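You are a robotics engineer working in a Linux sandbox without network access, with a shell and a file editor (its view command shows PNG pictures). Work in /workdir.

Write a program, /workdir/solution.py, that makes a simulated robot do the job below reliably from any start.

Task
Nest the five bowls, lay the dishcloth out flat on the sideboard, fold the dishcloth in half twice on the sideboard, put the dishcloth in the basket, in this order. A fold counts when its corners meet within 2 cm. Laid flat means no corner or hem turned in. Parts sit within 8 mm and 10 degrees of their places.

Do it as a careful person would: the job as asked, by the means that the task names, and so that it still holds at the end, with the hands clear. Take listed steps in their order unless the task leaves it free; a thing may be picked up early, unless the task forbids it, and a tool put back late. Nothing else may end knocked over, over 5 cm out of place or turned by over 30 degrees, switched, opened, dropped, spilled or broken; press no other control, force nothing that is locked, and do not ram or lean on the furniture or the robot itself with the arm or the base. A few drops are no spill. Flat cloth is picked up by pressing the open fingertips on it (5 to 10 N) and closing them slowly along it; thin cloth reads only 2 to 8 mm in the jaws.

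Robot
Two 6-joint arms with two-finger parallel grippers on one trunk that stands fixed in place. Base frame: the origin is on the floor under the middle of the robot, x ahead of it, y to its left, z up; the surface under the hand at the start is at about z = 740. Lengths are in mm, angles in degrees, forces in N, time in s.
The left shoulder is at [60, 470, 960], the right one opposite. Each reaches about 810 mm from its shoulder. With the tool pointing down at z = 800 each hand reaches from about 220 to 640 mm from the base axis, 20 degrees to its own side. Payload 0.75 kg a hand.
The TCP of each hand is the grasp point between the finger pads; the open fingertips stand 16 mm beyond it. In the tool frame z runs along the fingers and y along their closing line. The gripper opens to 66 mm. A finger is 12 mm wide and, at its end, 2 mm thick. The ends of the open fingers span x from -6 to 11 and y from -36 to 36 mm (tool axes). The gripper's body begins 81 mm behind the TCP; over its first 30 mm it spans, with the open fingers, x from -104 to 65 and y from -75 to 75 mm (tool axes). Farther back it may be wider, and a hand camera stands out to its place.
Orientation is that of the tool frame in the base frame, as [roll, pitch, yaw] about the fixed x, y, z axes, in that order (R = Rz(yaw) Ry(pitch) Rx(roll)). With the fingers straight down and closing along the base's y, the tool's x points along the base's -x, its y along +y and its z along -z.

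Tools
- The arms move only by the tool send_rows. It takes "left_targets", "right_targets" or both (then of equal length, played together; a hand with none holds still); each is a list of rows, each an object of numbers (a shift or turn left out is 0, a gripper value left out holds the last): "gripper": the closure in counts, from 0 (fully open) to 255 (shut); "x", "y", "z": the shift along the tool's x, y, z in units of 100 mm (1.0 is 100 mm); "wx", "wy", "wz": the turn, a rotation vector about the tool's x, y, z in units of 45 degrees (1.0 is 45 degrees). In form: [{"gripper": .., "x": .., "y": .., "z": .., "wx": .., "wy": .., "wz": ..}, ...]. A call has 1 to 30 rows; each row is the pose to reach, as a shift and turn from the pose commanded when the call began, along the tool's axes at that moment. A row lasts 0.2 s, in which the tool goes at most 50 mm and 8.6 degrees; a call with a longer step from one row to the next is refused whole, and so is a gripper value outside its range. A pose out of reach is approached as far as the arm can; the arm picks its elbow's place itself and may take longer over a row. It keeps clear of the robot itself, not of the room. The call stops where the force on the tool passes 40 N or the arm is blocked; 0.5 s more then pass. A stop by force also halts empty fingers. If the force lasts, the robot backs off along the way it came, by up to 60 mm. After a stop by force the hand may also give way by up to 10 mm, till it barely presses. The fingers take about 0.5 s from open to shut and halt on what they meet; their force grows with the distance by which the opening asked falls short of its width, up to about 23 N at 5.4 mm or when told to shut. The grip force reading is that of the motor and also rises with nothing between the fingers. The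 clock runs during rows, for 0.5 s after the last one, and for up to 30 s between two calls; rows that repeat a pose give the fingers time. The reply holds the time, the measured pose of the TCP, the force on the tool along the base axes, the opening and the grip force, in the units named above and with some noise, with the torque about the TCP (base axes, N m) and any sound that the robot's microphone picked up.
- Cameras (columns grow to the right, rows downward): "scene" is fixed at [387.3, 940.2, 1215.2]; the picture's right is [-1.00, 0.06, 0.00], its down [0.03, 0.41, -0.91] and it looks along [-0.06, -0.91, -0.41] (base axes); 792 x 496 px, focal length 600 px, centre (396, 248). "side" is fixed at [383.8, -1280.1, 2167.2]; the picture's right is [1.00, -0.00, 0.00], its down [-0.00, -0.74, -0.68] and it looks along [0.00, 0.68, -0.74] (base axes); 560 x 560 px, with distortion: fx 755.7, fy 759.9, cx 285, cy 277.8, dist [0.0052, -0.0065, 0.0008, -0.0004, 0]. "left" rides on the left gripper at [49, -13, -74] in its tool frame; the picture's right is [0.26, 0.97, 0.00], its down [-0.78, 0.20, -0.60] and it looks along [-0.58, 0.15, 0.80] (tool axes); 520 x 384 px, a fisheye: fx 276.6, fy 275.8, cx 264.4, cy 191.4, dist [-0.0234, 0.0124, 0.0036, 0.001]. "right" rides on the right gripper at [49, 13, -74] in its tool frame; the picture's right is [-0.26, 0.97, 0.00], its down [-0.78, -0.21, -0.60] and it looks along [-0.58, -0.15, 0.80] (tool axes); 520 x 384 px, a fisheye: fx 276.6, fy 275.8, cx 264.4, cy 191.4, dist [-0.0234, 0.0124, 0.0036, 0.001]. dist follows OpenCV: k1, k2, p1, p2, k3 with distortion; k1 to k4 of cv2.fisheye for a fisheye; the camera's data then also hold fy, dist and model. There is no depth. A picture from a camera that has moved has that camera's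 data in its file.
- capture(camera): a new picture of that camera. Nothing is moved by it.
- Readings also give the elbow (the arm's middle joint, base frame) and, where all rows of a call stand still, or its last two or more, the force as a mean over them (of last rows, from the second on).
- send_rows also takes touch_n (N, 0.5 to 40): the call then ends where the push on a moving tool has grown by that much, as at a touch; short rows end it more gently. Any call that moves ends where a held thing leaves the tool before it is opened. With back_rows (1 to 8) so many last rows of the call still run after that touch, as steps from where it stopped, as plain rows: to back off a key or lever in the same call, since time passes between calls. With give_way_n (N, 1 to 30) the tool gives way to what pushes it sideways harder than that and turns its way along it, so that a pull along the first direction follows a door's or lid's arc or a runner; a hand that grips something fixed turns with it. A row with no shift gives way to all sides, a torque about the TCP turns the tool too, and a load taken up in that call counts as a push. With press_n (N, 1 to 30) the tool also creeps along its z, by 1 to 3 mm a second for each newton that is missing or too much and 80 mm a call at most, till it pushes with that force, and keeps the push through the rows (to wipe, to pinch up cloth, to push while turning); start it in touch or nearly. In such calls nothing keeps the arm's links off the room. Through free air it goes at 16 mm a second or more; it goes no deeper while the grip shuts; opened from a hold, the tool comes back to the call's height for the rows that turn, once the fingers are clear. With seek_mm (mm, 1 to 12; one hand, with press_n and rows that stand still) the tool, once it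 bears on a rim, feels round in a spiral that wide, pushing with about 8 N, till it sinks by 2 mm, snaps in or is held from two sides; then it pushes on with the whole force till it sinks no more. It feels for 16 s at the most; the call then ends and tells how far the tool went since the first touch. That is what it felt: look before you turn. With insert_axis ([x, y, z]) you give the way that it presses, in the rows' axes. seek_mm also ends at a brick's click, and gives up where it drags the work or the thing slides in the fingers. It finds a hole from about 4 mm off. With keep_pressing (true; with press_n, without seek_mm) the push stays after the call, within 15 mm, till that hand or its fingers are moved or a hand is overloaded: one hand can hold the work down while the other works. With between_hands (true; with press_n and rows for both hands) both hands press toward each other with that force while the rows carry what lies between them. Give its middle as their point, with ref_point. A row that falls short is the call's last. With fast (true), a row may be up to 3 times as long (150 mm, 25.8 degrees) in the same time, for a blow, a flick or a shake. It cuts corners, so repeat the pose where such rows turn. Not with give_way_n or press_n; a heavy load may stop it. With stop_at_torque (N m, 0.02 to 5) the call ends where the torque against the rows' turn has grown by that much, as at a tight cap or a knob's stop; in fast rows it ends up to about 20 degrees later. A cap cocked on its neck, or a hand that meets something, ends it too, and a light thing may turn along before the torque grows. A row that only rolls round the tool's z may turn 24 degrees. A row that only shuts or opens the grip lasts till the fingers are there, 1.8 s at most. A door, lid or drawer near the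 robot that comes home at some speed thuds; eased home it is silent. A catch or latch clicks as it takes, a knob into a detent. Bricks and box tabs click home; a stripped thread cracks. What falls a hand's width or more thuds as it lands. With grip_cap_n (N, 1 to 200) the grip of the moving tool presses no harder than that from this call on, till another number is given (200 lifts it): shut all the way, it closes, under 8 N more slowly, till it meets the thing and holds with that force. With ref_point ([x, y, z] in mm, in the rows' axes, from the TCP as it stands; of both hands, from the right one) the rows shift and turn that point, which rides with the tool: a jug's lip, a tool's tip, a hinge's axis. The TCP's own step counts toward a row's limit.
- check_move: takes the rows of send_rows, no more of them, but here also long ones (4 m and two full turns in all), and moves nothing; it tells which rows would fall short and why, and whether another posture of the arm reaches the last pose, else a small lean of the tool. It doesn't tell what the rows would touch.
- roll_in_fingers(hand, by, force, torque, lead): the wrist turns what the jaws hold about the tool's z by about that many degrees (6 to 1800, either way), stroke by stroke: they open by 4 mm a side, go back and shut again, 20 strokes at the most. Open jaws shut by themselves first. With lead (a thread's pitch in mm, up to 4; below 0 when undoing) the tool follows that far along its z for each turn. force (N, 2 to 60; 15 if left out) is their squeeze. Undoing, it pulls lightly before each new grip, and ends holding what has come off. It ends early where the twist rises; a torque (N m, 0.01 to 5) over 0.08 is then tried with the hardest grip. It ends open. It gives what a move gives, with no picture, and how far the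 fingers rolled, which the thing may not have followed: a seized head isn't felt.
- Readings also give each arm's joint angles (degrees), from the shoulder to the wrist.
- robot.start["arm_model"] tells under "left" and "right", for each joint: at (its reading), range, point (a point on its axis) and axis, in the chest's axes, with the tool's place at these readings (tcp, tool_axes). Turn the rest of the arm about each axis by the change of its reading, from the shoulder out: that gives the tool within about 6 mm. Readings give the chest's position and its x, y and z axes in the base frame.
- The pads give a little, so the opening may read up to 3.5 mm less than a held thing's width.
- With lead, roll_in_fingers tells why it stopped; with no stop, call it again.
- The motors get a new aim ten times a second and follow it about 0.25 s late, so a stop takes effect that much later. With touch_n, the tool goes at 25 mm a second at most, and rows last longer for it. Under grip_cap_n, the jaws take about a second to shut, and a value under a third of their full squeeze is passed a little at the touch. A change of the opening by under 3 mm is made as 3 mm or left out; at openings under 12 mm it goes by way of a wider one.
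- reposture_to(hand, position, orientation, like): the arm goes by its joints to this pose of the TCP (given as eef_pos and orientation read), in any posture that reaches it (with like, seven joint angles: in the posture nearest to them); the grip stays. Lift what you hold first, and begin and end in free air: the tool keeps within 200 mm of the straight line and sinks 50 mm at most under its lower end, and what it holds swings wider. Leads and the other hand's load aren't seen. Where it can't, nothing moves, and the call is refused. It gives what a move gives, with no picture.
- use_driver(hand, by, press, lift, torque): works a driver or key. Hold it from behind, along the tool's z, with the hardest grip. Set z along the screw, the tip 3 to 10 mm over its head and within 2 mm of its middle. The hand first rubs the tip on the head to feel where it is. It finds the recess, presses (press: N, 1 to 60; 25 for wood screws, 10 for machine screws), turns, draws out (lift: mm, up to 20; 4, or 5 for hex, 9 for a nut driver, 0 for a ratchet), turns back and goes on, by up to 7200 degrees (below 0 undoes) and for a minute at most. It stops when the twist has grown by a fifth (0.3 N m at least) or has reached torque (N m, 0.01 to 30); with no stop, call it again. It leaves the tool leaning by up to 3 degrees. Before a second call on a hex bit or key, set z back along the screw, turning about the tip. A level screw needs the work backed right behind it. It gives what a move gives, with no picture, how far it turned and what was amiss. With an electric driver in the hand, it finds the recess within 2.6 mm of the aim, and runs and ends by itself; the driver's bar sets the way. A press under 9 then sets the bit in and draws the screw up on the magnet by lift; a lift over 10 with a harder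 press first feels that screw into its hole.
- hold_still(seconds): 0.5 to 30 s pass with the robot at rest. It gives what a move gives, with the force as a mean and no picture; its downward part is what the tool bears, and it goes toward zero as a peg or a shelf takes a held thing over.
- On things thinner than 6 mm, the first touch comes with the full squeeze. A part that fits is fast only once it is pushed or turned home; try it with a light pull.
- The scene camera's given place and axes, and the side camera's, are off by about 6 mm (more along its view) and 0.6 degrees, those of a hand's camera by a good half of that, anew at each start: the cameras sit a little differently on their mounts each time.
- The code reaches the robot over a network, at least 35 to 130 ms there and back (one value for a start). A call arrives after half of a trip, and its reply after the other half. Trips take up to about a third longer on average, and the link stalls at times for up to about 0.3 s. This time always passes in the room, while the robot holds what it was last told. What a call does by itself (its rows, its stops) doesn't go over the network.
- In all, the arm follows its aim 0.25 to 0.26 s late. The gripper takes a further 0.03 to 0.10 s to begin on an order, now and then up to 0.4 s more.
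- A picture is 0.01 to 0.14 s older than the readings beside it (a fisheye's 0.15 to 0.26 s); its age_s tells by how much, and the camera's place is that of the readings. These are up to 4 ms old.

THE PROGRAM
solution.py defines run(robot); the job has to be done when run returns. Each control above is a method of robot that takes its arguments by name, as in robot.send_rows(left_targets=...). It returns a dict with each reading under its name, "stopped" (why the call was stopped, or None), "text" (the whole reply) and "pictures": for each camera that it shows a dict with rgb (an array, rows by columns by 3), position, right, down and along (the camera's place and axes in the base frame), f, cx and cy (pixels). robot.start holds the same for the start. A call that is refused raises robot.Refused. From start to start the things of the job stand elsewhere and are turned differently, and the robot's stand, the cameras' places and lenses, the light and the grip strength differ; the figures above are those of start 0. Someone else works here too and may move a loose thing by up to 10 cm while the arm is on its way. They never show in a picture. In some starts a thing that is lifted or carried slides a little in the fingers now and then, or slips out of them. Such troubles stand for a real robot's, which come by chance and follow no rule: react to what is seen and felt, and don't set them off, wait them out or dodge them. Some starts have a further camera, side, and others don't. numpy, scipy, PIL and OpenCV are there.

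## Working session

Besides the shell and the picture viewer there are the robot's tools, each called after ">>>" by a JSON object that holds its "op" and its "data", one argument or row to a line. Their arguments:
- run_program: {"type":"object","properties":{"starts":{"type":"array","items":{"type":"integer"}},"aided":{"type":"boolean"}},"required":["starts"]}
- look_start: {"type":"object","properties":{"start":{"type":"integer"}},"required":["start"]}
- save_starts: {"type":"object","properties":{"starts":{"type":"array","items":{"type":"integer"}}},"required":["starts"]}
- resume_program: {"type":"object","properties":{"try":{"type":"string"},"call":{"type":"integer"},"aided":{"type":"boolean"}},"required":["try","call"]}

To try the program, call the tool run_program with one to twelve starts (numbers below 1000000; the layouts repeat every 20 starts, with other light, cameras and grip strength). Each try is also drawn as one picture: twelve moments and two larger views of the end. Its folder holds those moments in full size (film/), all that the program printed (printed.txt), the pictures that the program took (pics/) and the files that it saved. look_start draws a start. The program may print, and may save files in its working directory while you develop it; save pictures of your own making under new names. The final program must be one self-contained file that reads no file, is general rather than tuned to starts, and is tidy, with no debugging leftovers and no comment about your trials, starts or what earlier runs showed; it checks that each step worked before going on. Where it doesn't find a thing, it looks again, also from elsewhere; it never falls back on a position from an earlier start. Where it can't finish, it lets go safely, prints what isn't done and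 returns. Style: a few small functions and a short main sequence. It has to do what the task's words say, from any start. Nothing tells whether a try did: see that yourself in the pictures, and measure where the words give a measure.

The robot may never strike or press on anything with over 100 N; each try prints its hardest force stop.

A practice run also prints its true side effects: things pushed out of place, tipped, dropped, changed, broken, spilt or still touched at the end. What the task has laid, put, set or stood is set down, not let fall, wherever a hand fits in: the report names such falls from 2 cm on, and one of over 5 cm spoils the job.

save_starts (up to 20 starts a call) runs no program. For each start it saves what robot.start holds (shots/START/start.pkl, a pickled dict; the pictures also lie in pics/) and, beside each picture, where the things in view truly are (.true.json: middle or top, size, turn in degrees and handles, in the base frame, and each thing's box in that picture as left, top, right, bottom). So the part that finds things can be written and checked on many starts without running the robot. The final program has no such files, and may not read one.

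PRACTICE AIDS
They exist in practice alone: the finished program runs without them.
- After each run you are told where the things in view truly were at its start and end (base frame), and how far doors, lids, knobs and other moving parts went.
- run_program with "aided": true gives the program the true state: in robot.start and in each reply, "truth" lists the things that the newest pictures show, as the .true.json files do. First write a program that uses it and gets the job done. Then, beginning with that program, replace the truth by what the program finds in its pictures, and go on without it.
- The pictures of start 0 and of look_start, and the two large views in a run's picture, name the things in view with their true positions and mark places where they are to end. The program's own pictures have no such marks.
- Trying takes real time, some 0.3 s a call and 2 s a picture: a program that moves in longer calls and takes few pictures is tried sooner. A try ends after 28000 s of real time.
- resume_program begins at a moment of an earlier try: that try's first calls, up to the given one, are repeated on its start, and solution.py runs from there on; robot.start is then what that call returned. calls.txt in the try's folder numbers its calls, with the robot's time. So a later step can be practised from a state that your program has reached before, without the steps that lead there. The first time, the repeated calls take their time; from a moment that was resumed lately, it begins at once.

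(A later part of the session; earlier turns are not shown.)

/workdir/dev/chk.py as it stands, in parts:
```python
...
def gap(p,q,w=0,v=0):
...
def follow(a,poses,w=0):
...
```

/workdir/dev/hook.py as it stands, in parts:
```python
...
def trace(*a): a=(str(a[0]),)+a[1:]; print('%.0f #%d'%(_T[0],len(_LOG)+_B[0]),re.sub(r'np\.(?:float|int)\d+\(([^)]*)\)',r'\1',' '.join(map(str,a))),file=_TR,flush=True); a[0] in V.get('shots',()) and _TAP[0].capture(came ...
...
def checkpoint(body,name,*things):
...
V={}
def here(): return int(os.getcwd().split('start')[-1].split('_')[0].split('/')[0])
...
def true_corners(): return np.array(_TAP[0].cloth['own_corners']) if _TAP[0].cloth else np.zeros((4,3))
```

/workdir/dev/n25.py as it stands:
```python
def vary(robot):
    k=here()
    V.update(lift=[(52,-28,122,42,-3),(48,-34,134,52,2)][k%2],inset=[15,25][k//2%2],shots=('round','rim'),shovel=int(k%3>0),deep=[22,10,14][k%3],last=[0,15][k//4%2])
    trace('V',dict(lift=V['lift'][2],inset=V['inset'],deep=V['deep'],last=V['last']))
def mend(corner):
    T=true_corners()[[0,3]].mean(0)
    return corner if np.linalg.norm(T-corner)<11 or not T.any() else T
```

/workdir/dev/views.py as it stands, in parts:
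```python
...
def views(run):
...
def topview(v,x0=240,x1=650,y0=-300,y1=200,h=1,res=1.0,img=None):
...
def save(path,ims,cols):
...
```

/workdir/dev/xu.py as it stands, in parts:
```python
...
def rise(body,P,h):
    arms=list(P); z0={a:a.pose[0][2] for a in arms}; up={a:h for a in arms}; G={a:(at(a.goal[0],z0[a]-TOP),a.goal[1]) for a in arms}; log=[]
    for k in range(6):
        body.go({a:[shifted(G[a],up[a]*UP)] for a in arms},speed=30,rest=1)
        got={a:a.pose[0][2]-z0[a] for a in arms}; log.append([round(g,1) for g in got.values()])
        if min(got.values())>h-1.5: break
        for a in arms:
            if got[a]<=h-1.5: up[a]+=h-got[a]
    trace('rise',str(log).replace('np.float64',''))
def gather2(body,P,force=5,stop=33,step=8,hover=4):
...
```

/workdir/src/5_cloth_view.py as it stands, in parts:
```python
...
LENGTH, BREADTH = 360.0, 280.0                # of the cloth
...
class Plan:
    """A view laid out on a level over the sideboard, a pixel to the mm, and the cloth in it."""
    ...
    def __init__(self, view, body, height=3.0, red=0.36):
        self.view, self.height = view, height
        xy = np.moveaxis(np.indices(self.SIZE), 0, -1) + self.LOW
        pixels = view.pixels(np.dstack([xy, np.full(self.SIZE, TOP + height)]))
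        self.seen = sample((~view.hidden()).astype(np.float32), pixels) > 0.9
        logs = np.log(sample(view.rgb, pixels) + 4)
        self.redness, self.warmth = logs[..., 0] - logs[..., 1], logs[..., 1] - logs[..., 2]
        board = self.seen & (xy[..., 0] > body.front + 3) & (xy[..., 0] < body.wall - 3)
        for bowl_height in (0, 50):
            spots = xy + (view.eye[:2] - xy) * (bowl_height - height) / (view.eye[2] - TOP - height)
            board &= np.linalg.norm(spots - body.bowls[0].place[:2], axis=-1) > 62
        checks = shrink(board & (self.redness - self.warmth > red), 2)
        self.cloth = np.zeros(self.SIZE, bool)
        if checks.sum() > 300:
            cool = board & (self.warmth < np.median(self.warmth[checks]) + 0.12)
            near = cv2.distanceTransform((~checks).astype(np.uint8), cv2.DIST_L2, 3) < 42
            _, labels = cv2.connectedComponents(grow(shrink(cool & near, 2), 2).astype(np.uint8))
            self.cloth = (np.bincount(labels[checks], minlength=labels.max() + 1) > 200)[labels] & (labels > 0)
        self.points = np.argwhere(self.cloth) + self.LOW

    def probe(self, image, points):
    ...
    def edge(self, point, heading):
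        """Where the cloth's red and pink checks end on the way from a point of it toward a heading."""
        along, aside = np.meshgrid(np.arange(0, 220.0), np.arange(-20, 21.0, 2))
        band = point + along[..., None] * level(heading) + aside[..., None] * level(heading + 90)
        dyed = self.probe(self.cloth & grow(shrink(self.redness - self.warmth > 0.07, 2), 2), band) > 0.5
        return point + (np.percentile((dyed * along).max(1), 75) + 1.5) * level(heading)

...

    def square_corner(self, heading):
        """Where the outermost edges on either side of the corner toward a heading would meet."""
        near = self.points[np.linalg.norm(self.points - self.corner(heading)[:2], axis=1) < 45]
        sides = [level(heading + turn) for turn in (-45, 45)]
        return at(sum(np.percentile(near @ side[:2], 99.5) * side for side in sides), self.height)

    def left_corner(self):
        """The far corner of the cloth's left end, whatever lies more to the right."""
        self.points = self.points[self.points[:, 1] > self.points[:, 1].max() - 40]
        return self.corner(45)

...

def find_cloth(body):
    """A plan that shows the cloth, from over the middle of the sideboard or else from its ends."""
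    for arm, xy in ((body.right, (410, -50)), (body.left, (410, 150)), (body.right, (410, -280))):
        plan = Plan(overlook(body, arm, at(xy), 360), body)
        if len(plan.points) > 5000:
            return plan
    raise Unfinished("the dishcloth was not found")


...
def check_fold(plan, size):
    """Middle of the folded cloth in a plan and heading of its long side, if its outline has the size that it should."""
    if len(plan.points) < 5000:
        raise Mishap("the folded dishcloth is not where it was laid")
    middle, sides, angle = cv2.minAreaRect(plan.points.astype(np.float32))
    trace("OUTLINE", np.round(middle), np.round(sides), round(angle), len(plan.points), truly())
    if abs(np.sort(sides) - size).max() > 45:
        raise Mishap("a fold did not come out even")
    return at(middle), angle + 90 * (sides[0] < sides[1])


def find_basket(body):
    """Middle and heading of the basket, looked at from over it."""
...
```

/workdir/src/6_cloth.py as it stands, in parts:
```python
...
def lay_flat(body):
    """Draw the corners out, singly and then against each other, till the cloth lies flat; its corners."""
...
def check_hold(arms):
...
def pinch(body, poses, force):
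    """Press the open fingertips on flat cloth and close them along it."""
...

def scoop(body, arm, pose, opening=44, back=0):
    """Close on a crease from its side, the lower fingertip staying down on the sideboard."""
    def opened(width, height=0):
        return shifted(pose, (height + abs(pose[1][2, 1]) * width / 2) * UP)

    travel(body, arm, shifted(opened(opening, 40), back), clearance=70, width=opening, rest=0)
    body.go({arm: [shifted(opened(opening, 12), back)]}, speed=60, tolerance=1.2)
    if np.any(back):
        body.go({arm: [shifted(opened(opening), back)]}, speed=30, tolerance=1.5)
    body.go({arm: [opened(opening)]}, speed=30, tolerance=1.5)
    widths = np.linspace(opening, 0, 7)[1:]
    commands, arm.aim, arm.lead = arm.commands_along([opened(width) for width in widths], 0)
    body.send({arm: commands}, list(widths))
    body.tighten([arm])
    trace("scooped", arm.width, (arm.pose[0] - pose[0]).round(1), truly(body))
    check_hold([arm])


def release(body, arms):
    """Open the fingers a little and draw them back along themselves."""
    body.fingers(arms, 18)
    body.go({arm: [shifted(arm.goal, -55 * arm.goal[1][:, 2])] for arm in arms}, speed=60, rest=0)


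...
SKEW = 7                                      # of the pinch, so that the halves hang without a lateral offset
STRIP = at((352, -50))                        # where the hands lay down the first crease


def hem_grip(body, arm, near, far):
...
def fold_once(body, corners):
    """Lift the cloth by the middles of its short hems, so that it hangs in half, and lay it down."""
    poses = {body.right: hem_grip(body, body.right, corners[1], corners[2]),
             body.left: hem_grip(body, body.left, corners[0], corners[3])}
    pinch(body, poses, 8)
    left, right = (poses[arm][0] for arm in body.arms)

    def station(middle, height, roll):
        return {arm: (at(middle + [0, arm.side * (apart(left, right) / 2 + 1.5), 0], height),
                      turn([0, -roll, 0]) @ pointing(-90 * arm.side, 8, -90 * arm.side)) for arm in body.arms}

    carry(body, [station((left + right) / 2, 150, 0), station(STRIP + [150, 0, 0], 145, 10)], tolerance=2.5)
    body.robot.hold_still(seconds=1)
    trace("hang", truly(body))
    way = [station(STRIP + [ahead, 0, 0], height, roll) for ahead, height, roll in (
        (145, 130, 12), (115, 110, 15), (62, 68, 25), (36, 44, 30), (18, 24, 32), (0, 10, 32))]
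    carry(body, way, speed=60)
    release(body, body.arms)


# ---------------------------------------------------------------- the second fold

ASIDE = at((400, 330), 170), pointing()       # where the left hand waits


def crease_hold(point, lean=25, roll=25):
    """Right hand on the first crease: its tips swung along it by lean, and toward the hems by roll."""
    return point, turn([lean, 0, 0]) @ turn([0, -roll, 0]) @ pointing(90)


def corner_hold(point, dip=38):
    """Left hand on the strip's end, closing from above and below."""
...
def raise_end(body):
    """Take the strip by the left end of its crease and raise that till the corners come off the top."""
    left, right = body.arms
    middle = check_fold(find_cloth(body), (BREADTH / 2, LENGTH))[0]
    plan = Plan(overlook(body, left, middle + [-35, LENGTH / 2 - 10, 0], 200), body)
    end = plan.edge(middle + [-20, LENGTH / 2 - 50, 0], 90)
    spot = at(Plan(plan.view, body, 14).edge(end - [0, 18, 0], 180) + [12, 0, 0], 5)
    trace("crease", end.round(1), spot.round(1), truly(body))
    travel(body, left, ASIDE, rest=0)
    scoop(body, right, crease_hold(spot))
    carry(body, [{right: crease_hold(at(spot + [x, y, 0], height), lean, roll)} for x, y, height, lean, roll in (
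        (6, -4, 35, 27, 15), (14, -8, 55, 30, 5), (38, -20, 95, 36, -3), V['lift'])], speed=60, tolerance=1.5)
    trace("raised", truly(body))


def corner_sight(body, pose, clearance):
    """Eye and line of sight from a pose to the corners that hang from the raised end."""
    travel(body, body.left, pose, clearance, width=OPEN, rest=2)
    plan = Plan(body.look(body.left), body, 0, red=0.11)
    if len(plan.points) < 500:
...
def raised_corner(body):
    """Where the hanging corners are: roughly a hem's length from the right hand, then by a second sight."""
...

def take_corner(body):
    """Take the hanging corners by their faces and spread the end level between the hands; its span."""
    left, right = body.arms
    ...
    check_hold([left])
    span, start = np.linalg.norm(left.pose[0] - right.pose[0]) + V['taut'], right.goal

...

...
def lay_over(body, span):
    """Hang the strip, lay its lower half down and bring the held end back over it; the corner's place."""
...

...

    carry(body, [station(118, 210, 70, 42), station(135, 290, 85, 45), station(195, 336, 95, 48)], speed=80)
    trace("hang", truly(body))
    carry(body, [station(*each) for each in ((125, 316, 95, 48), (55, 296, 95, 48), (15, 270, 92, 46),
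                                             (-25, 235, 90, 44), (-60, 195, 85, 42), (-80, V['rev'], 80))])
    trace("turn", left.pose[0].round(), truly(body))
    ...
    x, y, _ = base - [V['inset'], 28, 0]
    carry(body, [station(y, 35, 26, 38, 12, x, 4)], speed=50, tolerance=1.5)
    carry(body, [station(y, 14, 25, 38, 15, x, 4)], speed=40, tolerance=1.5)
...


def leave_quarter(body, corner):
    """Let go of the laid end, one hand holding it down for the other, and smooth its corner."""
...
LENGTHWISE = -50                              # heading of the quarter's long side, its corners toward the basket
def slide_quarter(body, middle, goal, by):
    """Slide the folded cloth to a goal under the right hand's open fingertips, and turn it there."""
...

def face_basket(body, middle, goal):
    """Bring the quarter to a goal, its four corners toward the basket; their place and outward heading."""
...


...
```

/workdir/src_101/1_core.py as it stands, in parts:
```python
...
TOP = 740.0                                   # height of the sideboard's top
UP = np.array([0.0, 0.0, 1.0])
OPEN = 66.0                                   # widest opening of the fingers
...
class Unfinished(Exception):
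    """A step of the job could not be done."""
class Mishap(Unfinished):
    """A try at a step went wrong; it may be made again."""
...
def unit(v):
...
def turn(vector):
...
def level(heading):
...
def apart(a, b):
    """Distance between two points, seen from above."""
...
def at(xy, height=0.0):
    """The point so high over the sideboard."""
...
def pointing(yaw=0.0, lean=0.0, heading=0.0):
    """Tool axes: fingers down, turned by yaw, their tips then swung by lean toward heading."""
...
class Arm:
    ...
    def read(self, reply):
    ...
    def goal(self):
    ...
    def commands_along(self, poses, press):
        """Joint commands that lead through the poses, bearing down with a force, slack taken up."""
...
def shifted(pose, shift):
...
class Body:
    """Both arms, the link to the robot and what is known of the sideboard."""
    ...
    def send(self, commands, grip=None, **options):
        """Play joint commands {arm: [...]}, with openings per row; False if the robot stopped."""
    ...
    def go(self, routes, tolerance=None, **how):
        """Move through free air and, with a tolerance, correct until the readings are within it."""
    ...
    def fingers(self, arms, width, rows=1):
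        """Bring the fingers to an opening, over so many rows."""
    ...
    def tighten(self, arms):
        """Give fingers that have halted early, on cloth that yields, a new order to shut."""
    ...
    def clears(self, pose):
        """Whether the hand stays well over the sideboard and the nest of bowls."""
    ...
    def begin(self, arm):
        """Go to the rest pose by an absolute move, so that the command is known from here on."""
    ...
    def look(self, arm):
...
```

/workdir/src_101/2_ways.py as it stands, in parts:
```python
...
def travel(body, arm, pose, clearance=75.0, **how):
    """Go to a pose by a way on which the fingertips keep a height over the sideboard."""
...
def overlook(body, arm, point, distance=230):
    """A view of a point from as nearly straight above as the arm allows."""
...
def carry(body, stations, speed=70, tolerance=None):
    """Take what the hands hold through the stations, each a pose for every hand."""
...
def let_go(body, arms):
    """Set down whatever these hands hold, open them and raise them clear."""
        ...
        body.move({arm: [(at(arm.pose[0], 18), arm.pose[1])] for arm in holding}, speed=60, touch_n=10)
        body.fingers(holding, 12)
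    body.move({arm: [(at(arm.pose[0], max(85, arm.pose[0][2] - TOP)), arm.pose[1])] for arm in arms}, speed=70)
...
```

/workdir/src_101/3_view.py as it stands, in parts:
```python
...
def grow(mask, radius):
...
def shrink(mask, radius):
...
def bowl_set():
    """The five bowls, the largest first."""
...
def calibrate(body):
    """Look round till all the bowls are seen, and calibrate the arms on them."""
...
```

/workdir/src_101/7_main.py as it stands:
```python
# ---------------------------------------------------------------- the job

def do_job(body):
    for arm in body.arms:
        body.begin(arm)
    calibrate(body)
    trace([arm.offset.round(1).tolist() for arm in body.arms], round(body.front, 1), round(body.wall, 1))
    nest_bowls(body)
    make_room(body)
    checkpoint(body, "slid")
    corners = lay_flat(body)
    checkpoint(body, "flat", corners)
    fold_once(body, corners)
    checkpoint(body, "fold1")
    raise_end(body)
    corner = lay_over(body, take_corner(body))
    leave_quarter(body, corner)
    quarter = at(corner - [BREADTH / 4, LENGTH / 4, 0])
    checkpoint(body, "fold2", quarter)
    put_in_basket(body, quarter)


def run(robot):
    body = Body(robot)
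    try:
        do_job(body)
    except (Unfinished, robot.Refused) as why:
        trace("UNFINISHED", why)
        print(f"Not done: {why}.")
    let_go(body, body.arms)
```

```bash
cd /workdir; python3 dev/row.py V,fold1,raised,in:t,spread,hang1:R,turn:R 099 100 | cut -c1-170; python3 dev/row.py fold1,raised,round:t,in:t,spread,hang1:R,turn:R 101 102 | sed 's/^\(... ...\) [^ ]*/\1/'| cut -c1-170; cat dev/n24.py dev/n25.py | grep -n "lift\|V.update"
```

```text
099 152 122 - fol(3,-1|4,3) rai(4,-4|5,4) - - - -
099 153 135 - fol(2,-3|3,0) rai(10,-6|3,-1) in2.7[[16,25],[15,15]] spr(3,-7|3,0) han(-4,-7) tur(2,-2)
099 154 150 - fol(0,0|2,2) rai(9,-3|2,2) in2.5[[11,23],[14,18]] spr(5,-4|2,2) han(-5,-42) tur(1,0)
099 155 168 - fol(3,-5|1,-3) rai(13,-7|2,-2) in2.6[[12,23],[15,5]] spr(4,-15|1,-2) han(6,-20) tur(5,-10)
099 156 122 - fol(1,-1|1,-1) rai(4,-5|1,0) - - - -
099 157 135 - fol(1,-2|1,1) rai(5,-5|0,1) - - - -
099 158 150 - fol(1,-5|1,-1) rai(7,-8|2,0) in0.0[[37,9],[40,-5]] - - -
099 159 168 - fol(0,-1|2,0) rai(13,-2|2,0) - - - -
099 160 122 - fol(4,-4|2,-2) rai(7,-7|2,-1) - - - -
099 161 135 - fol(3,-2|1,0) rai(11,-5|2,0) in2.5[[14,27],[15,14]] spr(1,-9|2,0) han(-11,-29) tur(1,-4)
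099 162 150 - fol(2,-3|1,1) rai(11,-6|1,1) - - - -
099 163 168 - fol(1,-3|2,0) rai(11,-7|2,0) in2.5[[16,21],[18,6]] spr(1,-14|2,0) han(-7,-15) tur(4,-14)
100 164 122,15,14,15 - fol(1,-2|0,0) rai(4,-6|1,0) in2.4[[10,22],[11,16]] spr(5,-6|1,0) han(5,-15) tur(8,-11)
100 165 134,15,22,15 - fol(3,-3|1,-1) rai(6,-6|1,-1) in2.5[[10,25],[13,17]] spr(3,-9|1,-1) han(2,-36) tur(10,-11)
100 166 122,25,10,15 - fol(1,-4|2,0) rai(1,-5|2,0) in2.5[[24,25],[22,18]] spr(1,-12|1,0) han(-1,-33) tur(25,-20)
100_start167 no flat
100 168 122,15,22,0 - fol(4,-7|2,2) rai(1,-6|2,2) in2.6[[15,21],[13,15]] spr(4,-5|1,2) han(6,-26) tur(8,-2)
100 169 134,15,10,0 - fol(1,-2|2,2) rai(6,-5|1,2) in2.4[[14,19],[14,12]] spr(1,-7|2,2) han(-4,-16) tur(1,-3)
100 170 122,25,14,0 - fol(0,-1|1,0) rai(3,-5|1,0) in2.6[[23,22],[22,16]] spr(3,-6|2,1) han(2,-26) tur(16,-21)
100 171 134,25,22,0 - fol(2,-2|2,-2) rai(7,-6|3,-2) in2.5[[21,27],[26,17]] spr(8,-10|3,-1) han(-2,-15) tur(11,-13)
100 172 122,15,10,15 - fol(3,-3|2,0) rai(8,-8|3,0) in2.6[[16,19],[16,9]] spr(-2,-10|2,-1) han(0,-27) tur(12,-6)
100 173 134,15,14,15 - fol(1,1|2,1) rai(5,-5|2,2) in2.4[[13,23],[15,17]] spr(5,-5|2,2) han(-5,-18) tur(4,-7)
100 174 122,25,22,15 - fol(0,-4|1,-1) rai(1,-6|2,-1) in2.4[[26,21],[26,11]] spr(3,-9|2,0) han(-3,-4) tur(5,-10)
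100 175 134,25,10,15 - fol(2,-7|-4,-5) rai(5,-9|-3,-5) in2.4[[24,21],[27,9]] spr(4,-12|-3,-4) han(-11,-31) tur(5,-8)
101 176 fol(9,-1|0,-4) rai(5,-2|1,-4) rou0[0.430.57-0.7][0.850.0.52] in2.3[[11,28],[15,22]] spr(4,-6|1,-3) han(-1,-16) tur(7,2)
101 177 fol(1,-3|2,2) rai(3,-5|0,1) rou10[0.430.47-0.77][0.870.0.49] in2.7[[11,26],[11,21]] spr(2,-5|1,1) han(-1,-20) tur(3,-5)
101 178 fol(1,-3|2,0) rai(6,-6|2,1) rou20[0.270.47-0.84][0.950.0.31] in2.3[[13,21],[12,13]] spr(4,-6|2,0) han(5,-27) tur(8,-6)
101 179 fol(1,-3|3,0) rai(4,-5|3,0) rou10[0.450.47-0.76][0.860.0.51] in2.7[[11,26],[12,20]] spr(4,-5|3,0) han(0,-14) tur(2,-3)
101 180 fol(2,-4|2,1) rai(8,-4|2,2) rou24[0.20.44-0.88][0.980.0.22] in2.6[[16,17],[17,9]] spr(5,-6|2,1) han(-8,-20) tur(1,-1)
101 181 fol(0,-3|1,0) rai(4,-7|2,-1) rou10[0.460.45-0.77][0.860.0.51] in2.5[[11,31],[13,23]] spr(5,-7|1,-1) han(-8,-17) tur(4,-5)
101 182 fol(2,-4|0,2) rai(7,-6|0,1) rou8[0.410.49-0.77][0.880.0.47] in2.6[[15,26],[17,18]] spr(4,-7|0,1) han(-2,-23) tur(0,-3)
101 183 fol(1,-3|3,2) rai(6,-6|3,3) rou8[0.250.51-0.82][0.960.0.29] in2.5[[14,20],[15,12]] spr(3,-7|4,3) han(1,-29) tur(7,-6)
101 184 fol(1,-2|2,0) rai(4,-5|2,0) rou12[0.440.46-0.78][0.870.0.49] in2.7[[10,22],[11,16]] spr(1,-5|1,0) han(-1,-14) tur(4,-4)
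101 185 fol(2,-1|2,1) rai(5,-4|2,2) rou14[0.450.42-0.79][0.870.0.49] in2.6[[11,21],[14,16]] spr(3,-6|2,1) han(14,-9) tur(26,-16)
101 186 fol(0,-2|1,-1) rai(6,-6|2,0) rou4[0.30.53-0.8][0.940.0.35] in2.2[[13,28],[15,18]] spr(7,-6|2,-1) han(-5,-27) tur(4,-7)
101 187 fol(1,-3|1,-1) rai(6,-7|2,-1) rou10[0.320.47-0.82][0.930.0.36] in2.5[[9,22],[11,13]] spr(5,-9|1,-1) han(-2,-17) tur(8,-5)
102 188 fol(3,-4|2,2) rai(5,-6|1,2) rou12[0.410.45-0.79][0.890.0.46] in2.3[[12,21],[11,16]] spr(4,-5|1,2) han(-1,-23) tur(4,-4)
102 189 fol(3,-1|3,3) rai(3,-4|3,3) rou14[0.380.42-0.82][0.910.0.42] in2.5[[15,20],[12,12]] spr(1,-4|3,3) han(5,-18) tur(6,-1)
102 190 fol(2,-2|4,1) rai(4,-4|3,1) rou12[0.380.46-0.8][0.90.0.43] in2.6[[14,21],[14,16]] spr(4,-4|3,2) han(6,-17) tur(29,-21)
102 191 fol(2,-3|1,0) rai(5,-6|1,1) rou18[0.40.48-0.78][0.890.0.46] in2.4[[11,24],[11,15]] spr(2,-8|1,0) han(7,-28) tur(1,-4)
102 192 fol(2,-2|3,2) rai(6,-5|3,2) rou6[0.410.51-0.76][0.880.0.47] in2.5[[10,26],[12,18]] spr(5,-5|3,1) han(-5,-13) tur(-1,2)
102 193 fol(3,-5|-4,1) - - - - - -
102 194 fol(5,-3|3,-1) rai(9,-5|3,0) rou18[0.120.46-0.88][0.990.0.14] in2.8[[12,25],[15,15]] spr(8,-8|3,-1) han(-1,-18) tur(3,-6)
102 195 fol(2,-3|2,-1) rai(5,-5|2,0) rou10[0.450.46-0.77][0.860.0.5] in2.4[[16,19],[17,10]] spr(2,-8|2,0) han(2,-15) tur(7,-5)
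102 196 fol(5,-2|-2,1) rai(13,-9|-2,0) rou18[0.110.37-0.92][0.990.0.12] in2.2[[8,30],[13,16]] spr(6,-11|-2,0) han(-8,-48) tur(2,-4)
102 197 fol(0,-2|2,2) rai(6,-5|1,2) rou12[0.410.44-0.79][0.890.0.46] in2.7[[11,26],[13,19]] spr(5,-5|1,1) han(4,-21) tur(24,-23)
102 198 fol(1,-2|2,-1) rai(5,-5|3,0) rou18[0.380.48-0.79][0.90.0.43] in2.5[[9,25],[11,18]] spr(5,-5|2,-1) han(1,-11) tur(5,-5)
102 199 fol(1,-2|2,1) rai(6,-6|2,1) rou10[0.40.46-0.79][0.890.0.45] in2.5[[14,19],[13,11]] spr(0,-6|1,1) han(2,-33) tur(5,-5)
3:    V.update(way=k%4,entry=48,shots=('mid','turn'),deep=20,low=4,lean=45,open=40,back=30)
22:    V.update(lift=[(52,-28,122,42,-3),(48,-34,134,52,2)][k%2],inset=[15,25][k//2%2],shots=('round','rim'),shovel=int(k%3>0),deep=[22,10,14][k%3],last=[0,15][k//4%2])
23:    trace('V',dict(lift=V['lift'][2],inset=V['inset'],deep=V['deep'],last=V['last']))
```

```bash
cd /workdir; cat dev/views.py; cat dev/load.py; ls runs/102_start196/pics | tail -4; python3 dev/st.py 102 r1 196 198; cp v/a.jpg v/b.jpg
```

```text
"""load the views of a run: views(run) -> list of View-like"""
from load import *
from PIL import Image
class RV(View):
    def __init__(s,path,rec):
        pic=json.load(open(path[:-4]+'.json')); pic=pic.get('camera_data',pic); pic['rgb']=np.array(Image.open(path).convert('RGB'))
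        s.path=path; s.raw=pic['rgb']; s.rec=rec
        class A: pass
        a=A(); a.joints=rec[2]; a.width=rec[3]; a.name=rec[1]; a.side=1 if rec[1]=='left' else -1
        View.__init__(s,pic,a)
    def place(s): s.eye,s.axes,s.tool=s.rec[4:7]
def views(run):
    import os
    d='/workdir/runs/'+run; log,V=pickle.load(open(d+'/log.pkl','rb'))
    fs=[f for f in sorted(glob.glob(d+'/pics/*.png')) if ('left' in f[-9:] or 'right' in f[-10:])]
    fs=fs[len(fs)-len(V):]
    return [RV(f,r) for f,r in zip(fs,V)],log
def topview(v,x0=240,x1=650,y0=-300,y1=200,h=1,res=1.0,img=None):
    X,Y=np.meshgrid(np.arange(x1,x0,-res),np.arange(y1,y0,-res),indexing='ij')
    P=np.stack([X,Y,np.full(X.shape,TOP+h)],-1)
    return sample(v.raw if img is None else img,v.pixels(P))
def save(path,ims,cols):
    h=max(i.shape[0] for i in ims); w=max(i.shape[1] for i in ims); rows=-(-len(ims)//cols)
    out=np.zeros((h*rows,w*cols,3),np.uint8)
    for k,i in enumerate(ims):
        if i.ndim==2: i=np.dstack([i.astype(np.uint8)*(255 if i.dtype==bool else 1)]*3)
        out[k//cols*h:k//cols*h+i.shape[0],k%cols*w:k%cols*w+i.shape[1]]=np.clip(i,0,255)
    Image.fromarray(out).save(path)
import glob,pickle,json,sys,time
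for f in sorted(glob.glob('/workdir/src/[1-6]_*.py')): exec(compile(open(f).read(),f,'exec'))
np.set_printoptions(linewidth=200,suppress=True)
from geo import truth,start
from mont import mont
def trace(*a): print(*a)
class Fake:
    def __init__(s,st): s.start=st
399_right.json
399_right.png
409_right.json
409_right.png
```

```bash
cd /workdir/dev; cat > t29.py <<'E'
from views import *
def truly(*a,**k): return ''
ims=[]
for s in (196,198,195,199,188,194,189,197):
    run='102_start%d'%s; V,log=views(run); st=pickle.load(open('/workdir/runs/%s/fold2.pkl'%run,'rb'))
    class B: pass
    b=B(); b.front,b.wall=st['front'],st['wall']; b.bowls=bowl_set(); b.bowls[0].place=st['bowls'][0]
    k=int(re.search(r'#(\d+) slid',open('/workdir/runs/%s/trace.txt'%run).read())[1]) if (re:=__import__('re')) else 0
    v=[v for v in V if v.rec[0]>k][0]; p=Plan(v,b,4)
    im=topview(v,280,560,-290,30,4).astype(np.uint8).copy(); m=p.cloth[81:361,271:591][::-1,::-1]
    cv2.drawContours(im,cv2.findContours(m.astype(np.uint8),cv2.RETR_LIST,cv2.CHAIN_APPROX_NONE)[0],-1,(0,255,255),1)
    c=next(x for x in log[v.rec[0]-1][2]['truth'] if x['name']=='dishcloth')
    for q in c['own_corners']: cv2.circle(im,(int(30-q[1]),int(560-q[0])),2,(0,0,255),-1)
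    ims.append(im)
save('/workdir/v/a.png',ims,4)
E
python3 t29.py
```

```text
(no output)
```

View /workdir/v/a.png

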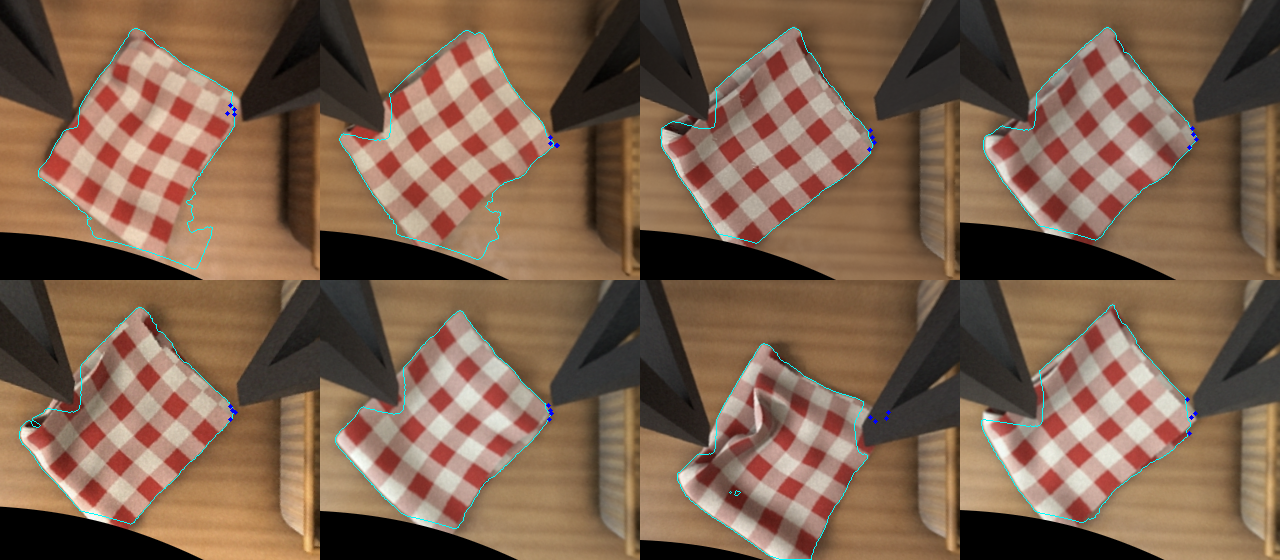

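```bash
cd /workdir/dev; cat > t30.py <<'E'
from views import *
import re
def truly(*a,**k): return ''
ims=[]
for s in (193,196,198,195,199,188,194,190):
    run='102_start%d'%s; V,log=views(run); t=open('/workdir/runs/%s/trace.txt'%run).read()
    m=re.search(r'#(\d+) crease \[(.*?)\] \[(.*?)\]',t); k=int(m[1]); sp=np.array(m[3].split(),float)
    v=[v for v in V if v.rec[0]<=k][-1]
    im=topview(v,300,500,-20,180,8,0.625).astype(np.uint8).copy()
    cv2.circle(im,(int((180-sp[1])*1.6),int((500-sp[0])*1.6)),3,(0,0,255),-1)
    ims.append(im); print(s,re.search(r'scooped (.*?)\|',t)[1],sp, re.search(r'crease.*NL (.*?\])',t)[1])
save('/workdir/v/a.png',ims,4)
E
python3 t30.py; cat > t31.py <<'E'
from chk import *
np.set_printoptions(suppress=True,linewidth=200,precision=2)
for dip in (48,58,68):
    print(dip); follow(L,[corner_hold(at((474,y),h),dip) for y,h in ((195,341),(125,321),(55,301),(15,275))])
    print([gap(corner_hold(at((474,y),h),dip),crease_hold(at((350,y+3),h),95,3)) for y,h in ((195,341),(55,301))])
E
python3 t31.py
```

```text
193 0.0 [-1.7  1.3  1. ]  [345.1 108.5 745. ] [476, 135, 741]
196 2.1 [0.2 3.  4.7]  [356.8 107.2 745. ] [462, 136, 741]
198 2.2 [1.5 1.7 3.2]  [350.1 109.4 745. ] [473, 133, 741]
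195 2.7 [4.4 2.9 5.7]  [349.  109.5 745. ] [474, 135, 741]
199 2.2 [2.8 1.6 4.2]  [351.7 109.4 745. ] [473, 136, 741]
188 3.2 [-0.1  3.3  5.4]  [350.6 109.4 745. ] [468, 134, 741]
194 2.5 [2.4 0.  2.9]  [345.3 118.3 745. ] [471, 143, 741]
190 1.9 [2.1 1.9 6.9]  [350.1 110.8 745. ] [474, 134, 741]
48
l [474. 195. 341.] [17. 16. 73. 43. 79. 16.] step 0 low 351 x 408 584 slab None
l [474. 125. 321.] [25. 21. 68. 42. 73. 21.] step 1 low 331 x 408 584 slab None
l [474.  55. 301.] [32. 29. 59. 39. 69. 28.] step 1 low 311 x 408 584 slab None
l [474.  15. 275.] [36. 35. 54. 38. 66. 31.] step 1 low 285 x 408 584 slab None
[(89, 375), (89, 375)]
58
l [474. 195. 341.] [20. 18. 65. 32. 85. 23.] step 0 low 369 x 408 584 slab None
l [474. 125. 321.] [28. 25. 58. 31. 81. 30.] step 1 low 349 x 408 584 slab None
l [474.  55. 301.] [35. 35. 46. 28. 80. 37.] step 2 low 329 x 408 584 slab None
l [474.  15. 275.] [38. 42. 38. 27. 79. 41.] step 1 low 303 x 408 584 slab None
[(89, 363), (89, 363)]
68
l [474. 195. 341.] [24. 22. 55. 22. 92. 29.] step 0 low 375 x 408 584 slab None
l [474. 125. 321.] [31. 30. 46. 21. 91. 36.] step 1 low 355 x 408 584 slab None
l [474.  55. 301.] [38. 47. 20. 20. 98. 45.] step 5 low 335 x 408 584 slab None
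unreachable [ 474.   47. 1036.]
[(86, 348), (86, 348)]
```

View /workdir/v/a.png

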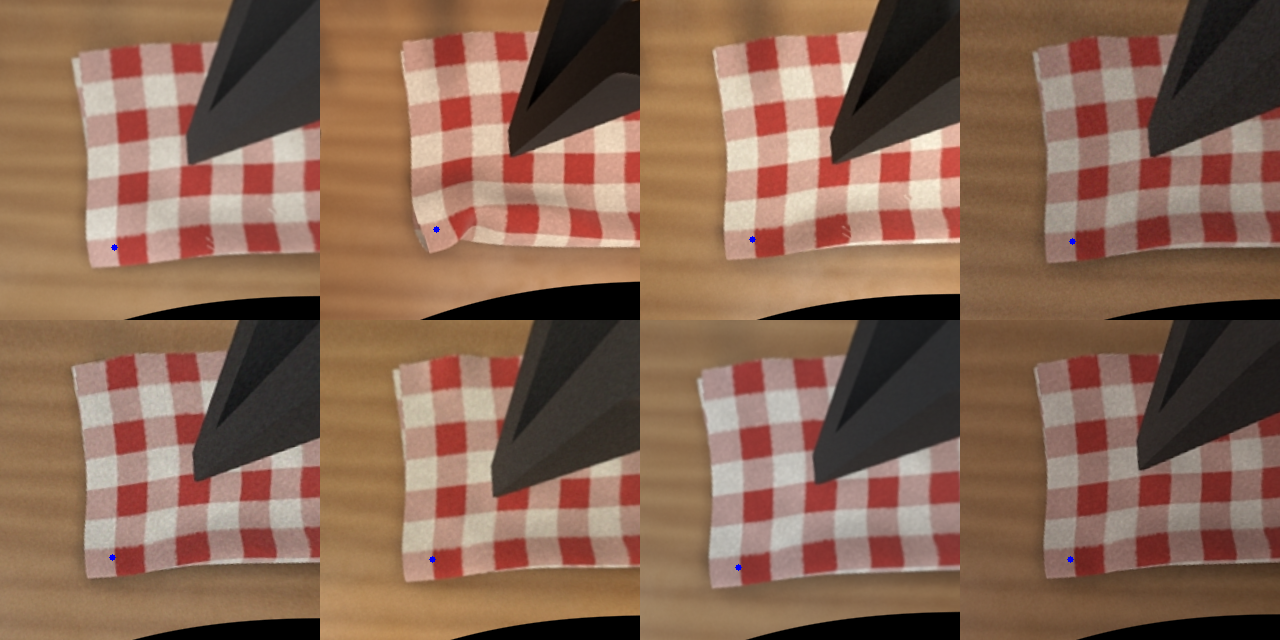

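```bash
cd /workdir; python3 - <<'E'
def sub(s,a,b):
    assert s.count(a)==1,(a,s.count(a)); return s.replace(a,b)
p='src/5_cloth_view.py'; s=open(p).read()
s=sub(s,"""        self.points = np.argwhere(self.cloth) + self.LOW
""","""        self.dyed = self.cloth & grow(shrink(self.redness - self.warmth > 0.07, 2), 2)
        self.points, self.checks = (np.argwhere(mask) + self.LOW for mask in (self.cloth, self.dyed))
""")
s=sub(s,"""self.probe(self.cloth & grow(shrink(self.redness - self.warmth > 0.07, 2), 2), band)""","self.probe(self.dyed, band)")
s=sub(s,"""        near = self.points[np.linalg.norm(self.points - self.corner(heading)[:2], axis=1) < 45]
""","""        outermost = self.checks[np.argmax(self.checks @ level(heading)[:2])]
        near = self.checks[np.linalg.norm(self.checks - outermost, axis=1) < 55]
""")
s=sub(s,"""def find_cloth(body):
    \"\"\"A plan that shows the cloth, from over the middle of the sideboard or else from its ends.\"\"\"
    for arm, xy in ((body.right, (410, -50)),""","""def find_cloth(body, first=(410, -50)):
    \"\"\"A plan that shows the cloth, from over a first place or else from the sideboard's ends.\"\"\"
    for arm, xy in ((body.right, first),""")
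s=sub(s,"    if len(plan.points) < 5000:\n        raise Mishap(\"the folded","    if len(plan.checks) < 4000:\n        raise Mishap(\"the folded")
s=sub(s,"cv2.minAreaRect(plan.points.astype","cv2.minAreaRect(plan.checks.astype")
open(p,'w').write(s)

p='src/6_cloth.py'; s=open(p).read()
# scoop
a=s.index("def scoop("); b=s.index("def release(")
s=s[:a]+'''def scoop(body, arm, pose, opening=44):
    """Close on a crease from its side, the lower fingertip staying down on the sideboard."""
    def opened(width, height=0):
        return shifted(pose, (height + abs(pose[1][2, 1]) * width / 2) * UP)

    travel(body, arm, opened(opening, 40), clearance=70, width=opening, rest=0)
    body.go({arm: [opened(opening, 12)]}, speed=60, tolerance=1.2)
    body.go({arm: [opened(opening)]}, speed=30, tolerance=1.5)
    widths = np.linspace(opening, 0, 7)[1:]
    commands, arm.aim, arm.lead = arm.commands_along([opened(width) for width in widths], 0)
    body.send({arm: commands}, list(widths))
    body.tighten([arm])
    trace("scooped", arm.width, (arm.pose[0] - pose[0]).round(1), truly(body))


'''+s[b:]
s=sub(s,"""    release(body, body.arms)


# ---------------------------------------------------------------- the second fold""","""    release(body, body.arms)


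def lay_flat_and_fold(body):
    corners = lay_flat(body)
    checkpoint(body, "flat", corners)
    fold_once(body, corners)
    checkpoint(body, "fold1")
    check_fold(find_cloth(body), STRIP_SIZE)


# ---------------------------------------------------------------- the second fold""")
s=sub(s,"""check_fold(find_cloth(body), (BREADTH / 2, LENGTH))[0]""","check_fold(find_cloth(body), STRIP_SIZE)[0]")
s=sub(s,"""STRIP = at((352, -50))                        # where the hands lay down the first crease
""","""STRIP = at((352, -50))                        # where the hands lay down the first crease
STRIP_SIZE, QUARTER_SIZE = (BREADTH / 2, LENGTH), (BREADTH / 2, LENGTH / 2)
""")
s=sub(s,"[12, 0, 0], 5)","[12, 0, 0], 4)")
s=sub(s,"""    scoop(body, right, crease_hold(spot))
""","""    for lower in (0, 3, 6):
        scoop(body, right, crease_hold(spot - lower * UP))
        if right.holding:
            break
    check_hold([right])
""")
a=s.index("def take_corner("); b=s.index("    span, start = ")
s=s[:a]+'''def grip_corner(body):
    """Close the left hand on the hanging corners, by their faces; the pose in which it holds them."""
    left, right = body.arms
    for deeper in (0, 5, 10):
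        corner = raised_corner(body)
        hem = unit(corner - right.goal[0] - [0, 18, 0])
        normal = unit(np.cross(level(-90), hem))
        inward = np.cross(hem, normal)
        square = np.column_stack([-hem, -normal, inward])
        grip = corner - (V['inset'] + deeper) * hem + (21 + deeper) * inward
        grip[2] = max(grip[2], TOP + 6 + 28 * abs(normal[2]))
        for twist in range(0, 60, 2):
            axes = square @ turn([0, -twist, 0])
            before = grip - 42 * axes[:, 2], axes
            if body.clears((grip, axes)) and body.clears(before):
                break
        body.go({left: [before]}, speed=60, width=56, rest=0)
        body.go({left: [(grip, axes)]}, speed=40, tolerance=1.5)
        trace("round", twist, hem.round(2), normal.round(2), truly(body))
        body.fingers([left], 0, rows=7)
        body.tighten([left])
        trace("in", left.width, ((true_corners()[[0, 3]] - left.pose[0]) @ -square[:, [0, 2]]).round().astype(int).tolist(), truly(body))
        if left.holding:
            return grip, axes
        body.go({left: [before]}, speed=60, width=56, rest=0)
    raise Mishap("the fingers did not catch the corners of the dishcloth")


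def spread_end(body):
    """Take the corners too and spread the raised end level between the hands; its span."""
    left, right = body.arms
    top, (grip, axes) = right.goal[0], grip_corner(body)
'''+s[b:]
s=sub(s,"""[station(118, 210, 70, 42), station(135, 290, 85, 45), station(195, 336, 95, 48)]""","[station(118, 210, 70, 44), station(135, 290, 85, 50), station(195, 336, 95, 56)]")
s=sub(s,"""((125, 316, 95, 48), (55, 296, 95, 48), (15, 270, 92, 46),""","((125, 316, 95, 56), (55, 296, 95, 52), (15, 270, 92, 48),")
s=sub(s,"V['rev'], 80))","139, 80))")
a=s.index("    x = 490\n"); b=s.index("    carry(body, [station(y, 35, 26")
s=s[:a]+'''    x = 482
    carry(body, [station(*each, slack=4) for each in V['back']], speed=60)
    for _ in range(3):
        carry(body, [station(*V['hover'], 32, 42, 6, x, 4)], speed=60, tolerance=1.5)
        base = Plan(body.look(left), body).left_corner()
        trace("hover", x, base.round(), (true_corners()[[1, 2]] - base)[:, :2].round().tolist(), truly(body))
        if x > base[0] + 4:
            break
        x = min(base[0] + 16, 520)
    if apart(base, at((475, 100))) > 65:
        raise Mishap("the lower half of the dishcloth did not land where it should")
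    x, y, _ = base - [V['inset'] + 1, 26, 0]
'''+s[b:]
s=sub(s,"station(y, 35, 26, 38, 12, x, 4)","station(y - 5, 32, 26, 38, 12, x, 4)")
s=sub(s,"""    travel(body, left, ASIDE, rest=0)


# ---------------------------------------------------------------- putting""","""    travel(body, left, ASIDE, rest=0)


def fold_again(body):
    raise_end(body)
    leave_quarter(body, lay_over(body, spread_end(body)))
    checkpoint(body, "fold2")
    check_fold(find_cloth(body, (405, 10)), QUARTER_SIZE)


# ---------------------------------------------------------------- putting""")
a=s.index("def face_basket(")
s=s[:a]+'''def face_basket(body, goal):
    """Bring the quarter to a goal, its four corners toward the basket; their place and outward heading."""
    place = (405, 10)
    for _ in range(5):
        plan = find_cloth(body, place)
        middle, heading = check_fold(plan, QUARTER_SIZE)
        along = (heading + 72) % 180 - 72
        if abs(along - LENGTHWISE) < 18 and apart(middle, goal) < 35:
            view = overlook(body, body.right, middle + 90 * level(along - 38), 220)
            return Plan(view, body, 4).square_corner(along - 45), along - 45
        slide_quarter(body, middle, goal, LENGTHWISE - along)
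        place = goal
    raise Mishap("the folded dishcloth could not be turned toward the basket")


def dab(body, point, heading):
    """Press the cloth down at a point, the fingertips one behind the other along a heading."""
    arm, axes = body.right, pointing(heading + 90)
    body.go({arm: [(at(point, 55), axes)]}, speed=70, width=V['dab'], tolerance=2)
    body.go({arm: [(at(point, 11), axes)]}, speed=40, press=3, rest=2)
    body.go({arm: [(at(point, 60), axes)]}, speed=60, rest=0)


def put_in_basket(body):
    """Take the quarter by its four corners and draw it over the rim into the basket."""
    arm = body.right
    basket, turned = find_basket(body)

    def station(x, y, height, heading, lean):
        point = basket + x * level(turned) + y * level(turned + 90)
        return {arm: (at(point, height), pointing(turned + heading, lean, turned + heading))}

    corner, out = face_basket(body, basket + [-30, 272, 0])
    pose = at(corner - V['deep'] * level(out)), pointing(out)
    travel(body, arm, shifted(pose, 40 * UP), clearance=70, width=OPEN, rest=0)
    trace("over", round(out), (true_corners() - pose[0])[:, :2].round().astype(int).tolist(), truly(body))
    pinch(body, {arm: pose}, 5)
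    trace("beak", arm.width, (true_corners() - arm.pose[0]).round().astype(int).tolist(), truly(body))
    carry(body, [{arm: shifted(pose, 40 * UP)}], speed=40)
    carry(body, [station(*each) for each in (
        (-30, 175, 95, -95, 10), (-32, 115, 130, -95, 18), (-32, 45, 130, -91, 18),
        (-12, -24, 100, -78, 15), (32, -60, 58, -60, 8), (76, -68, 12, -44, 0))], speed=60, tolerance=2)
    trace("down", arm.width, (true_corners() - arm.pose[0]).round().astype(int).tolist(), truly(body))
    tip, out = arm.pose[0], turned - 44
    body.fingers([arm], V['free'], rows=3)
    body.go({arm: [shifted(arm.goal, 50 * UP)]}, speed=50, rest=0)
    trace("free", truly(body))
    dab(body, tip - 2 * level(out), out)
    trace("dab1", truly(body))
    plan = Plan(overlook(body, arm, basket - [20, 10, 0], 300), body, 12)
    if apart(check_fold(plan, QUARTER_SIZE)[0], basket) > 50:
        raise Unfinished("the dishcloth is not wholly in the basket")
'''
open(p,'w').write(s)
p='src/2_ways.py'; s=open(p).read()
s=sub(s,"body.fingers(holding, 12)","body.fingers(holding, 18)")
open(p,'w').write(s)
open('src/7_main.py','w').write('''

# ---------------------------------------------------------------- the job

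def get_ready(body):
    for arm in body.arms:
        body.begin(arm)
    calibrate(body)
    trace([arm.offset.round(1).tolist() for arm in body.arms], round(body.front, 1), round(body.wall, 1))


def persist(body, step):
    """Make a step; after a mishap let go and make it anew, three times at most."""
    for _ in range(2):
        try:
            return step(body)
        except Mishap as why:
            trace("MISHAP", why)
            let_go(body, body.arms)
    return step(body)


def run(robot):
    body = Body(robot)
    steps = {get_ready: "find the sideboard and the bowls", nest_bowls: "nest the bowls",
             make_room: "make room for the dishcloth", lay_flat_and_fold: "lay it flat and fold it in half",
             fold_again: "fold it in half again", put_in_basket: "put it in the basket"}
    try:
        for step in list(steps):
            persist(body, step)
            del steps[step]
    except (Unfinished, robot.Refused) as why:
        trace("UNFINISHED", why)
        print(f"Stopped, as {why}. Not done: {'; '.join(steps.values())}.")
    let_go(body, body.arms)
''')
E
cat > dev/n28.py <<'E'
def vary(robot):
    k=here(); s=k%2
    V.update(lift=[(48,-34,143,52,-2),(48,-34,137,52,-9)][k//2%2],inset=[13,13,10][k%3],dz=-3,taut=6,deep=[21,19][k//4%2],free=[14,24][k//3%2],dab=18,s=s,
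      back=[((-42,132,68,38,0),(0,112,52,38,-3),(32,86,38,40,0,478)),((-38,135,68,38,0),(6,116,52,38,-3),(40,87,38,40,0,478))][s],hover=[(50,60),(56,63)][s])
    trace('V',dict(h=V['lift'][2],**{a:V[a] for a in ('inset','s','deep','free')}))
E
sh dev/build.sh n28.py; cd dev; cat > t32.py <<'E'
from views import *
import re
def truly(*a,**k): return ''
def trace(*a): print(*a[1:5],end=' | ')
for s in (196,198,195,199,188,194,197,190):
    run='102_start%d'%s; V,log=views(run); st=pickle.load(open('/workdir/runs/%s/fold2.pkl'%run,'rb')); t=open('/workdir/runs/%s/trace.txt'%run).read()
    class B: pass
    b=B(); b.front,b.wall=st['front'],st['wall']; b.bowls=bowl_set(); b.bowls[0].place=st['bowls'][0]
    print(s,end=' ')
    for k,(c,size) in enumerate(zip(re.findall(r'#(\d+) OUTLINE',t),((140,360),(140,180),(140,180)))):
        v=[v for v in V if v.rec[0]<=int(c)][-1]; p=Plan(v,b,[3,4,12][k])
        try: m,h=check_fold(p,size)
        except Exception as e: print('FAIL',end=' '); continue
        if k==1:
            al=(h+72)%180-72; q=p.square_corner(al-45); T=np.array(next(x for x in log[v.rec[0]-1][2]['truth'] if x['name']=='dishcloth')['own_corners'])
            print(((q-T)@level(al-45)).round(),((q-T)@level(al+45)).mean().round(),end=' ')
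    print()
E
python3 t32.py | sed 's/np.float64//g'
```

```text
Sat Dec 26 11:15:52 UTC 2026
196 FAIL FAIL 
198 FAIL FAIL 
195 FAIL FAIL FAIL 
199 FAIL FAIL FAIL 
188 FAIL FAIL FAIL 
194 FAIL FAIL FAIL 
197 FAIL FAIL FAIL 
190 FAIL FAIL FAIL 
```

```bash
cd /workdir/dev; sed -i 's/^for s in (196/import load; load.truly=truly; load.trace=trace\nfor s in (196/' t32.py; python3 t32.py | sed 's/np.float64//g'
```

```text
196 [413. -58.] [359. 149.] 88 43762 | [ 417. -115.] [151. 186.] 57 27356 | [16. 13. 14. 21.] 3.0 
198 [414. -50.] [150. 358.] 0 41822 | [421. -98.] [147. 186.] 41 26520 | [-0.  6.  6. -1.] -0.0 
195 [413. -50.] [360. 151.] 90 44853 | [419. -96.] [151. 186.] 37 25305 | [ 6. 12.  9. 10.] -8.0 [ 468. -349.] [148. 175.] 76 21665 | 
199 [414. -50.] [358. 151.] 90 43113 | [ 417. -100.] [149. 186.] 43 24935 | [ 5.  9.  8. 12.] -2.0 [ 470. -351.] [140. 184.] 75 23468 | 
188 [411. -51.] [360. 148.] 90 42568 | [418. -99.] [146. 183.] 46 24830 | [2. 7. 5. 7.] -1.0 [ 471. -354.] [153. 161.] 84 20787 | 
194 [415. -43.] [149. 361.] 1 44228 | [412. -97.] [151. 182.] 46 24583 | [4. 3. 5. 6.] -3.0 [ 473. -370.] [138. 170.] 40 18923 | 
197 [412. -50.] [149. 359.] 1 40492 | [418. -97.] [150. 189.] 39 24085 | [ 4. 14.  8.  8.] -11.0 [ 469. -356.] [158. 147.] 0 19355 | 
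190 [415. -48.] [150. 359.] 1 41445 | [435. -95.] [179. 184.] 42 25162 | [14. 29. 17. 12.] -10.0 [ 477. -357.] [141. 176.] 76 20789 | 
```

```bash
cd /workdir; python3 - <<'E'
p='src/5_cloth_view.py'; s=open(p).read()
a=s.index("    def square_corner("); b=s.index("    def left_corner(")
s=s[:a]+'''    def square_corner(self, heading):
        """The middle of a stack of corners toward a heading: near where the edges beside it would meet."""
        out, sides = level(heading), [level(heading + turn) for turn in (-45, 45)]
        outermost = self.checks[np.argmax(self.checks @ out[:2])]
        near = self.checks[np.linalg.norm(self.checks - outermost, axis=1) < 55]
        meeting = at(sum(np.percentile(near @ side[:2], 99.5) * side for side in sides), self.height)
        return meeting + min((self.corner(heading) - meeting) @ out + 2, 0) * out

'''+s[b:]
open(p,'w').write(s)
E
sh dev/build.sh n28.py; cd dev;  python3 t32.py | sed 's/np.float64//g' | cut -d'|' -f3 | cut -c1-28
```

```text
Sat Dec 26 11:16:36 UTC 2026
 [ 8.  4.  5. 12.] 3.0 
 [-0.  6.  6. -1.] -0.0 
 [2. 7. 4. 6.] -8.0 [ 468. -
 [ 3.  7.  6. 10.] -2.0 [ 47
 [2. 7. 5. 7.] -1.0 [ 471. -
 [3. 2. 4. 5.] -3.0 [ 473. -
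 [-1.  9.  3.  3.] -11.0 [ 4
 [ 5. 20.  8.  3.] -10.0 [ 4
```

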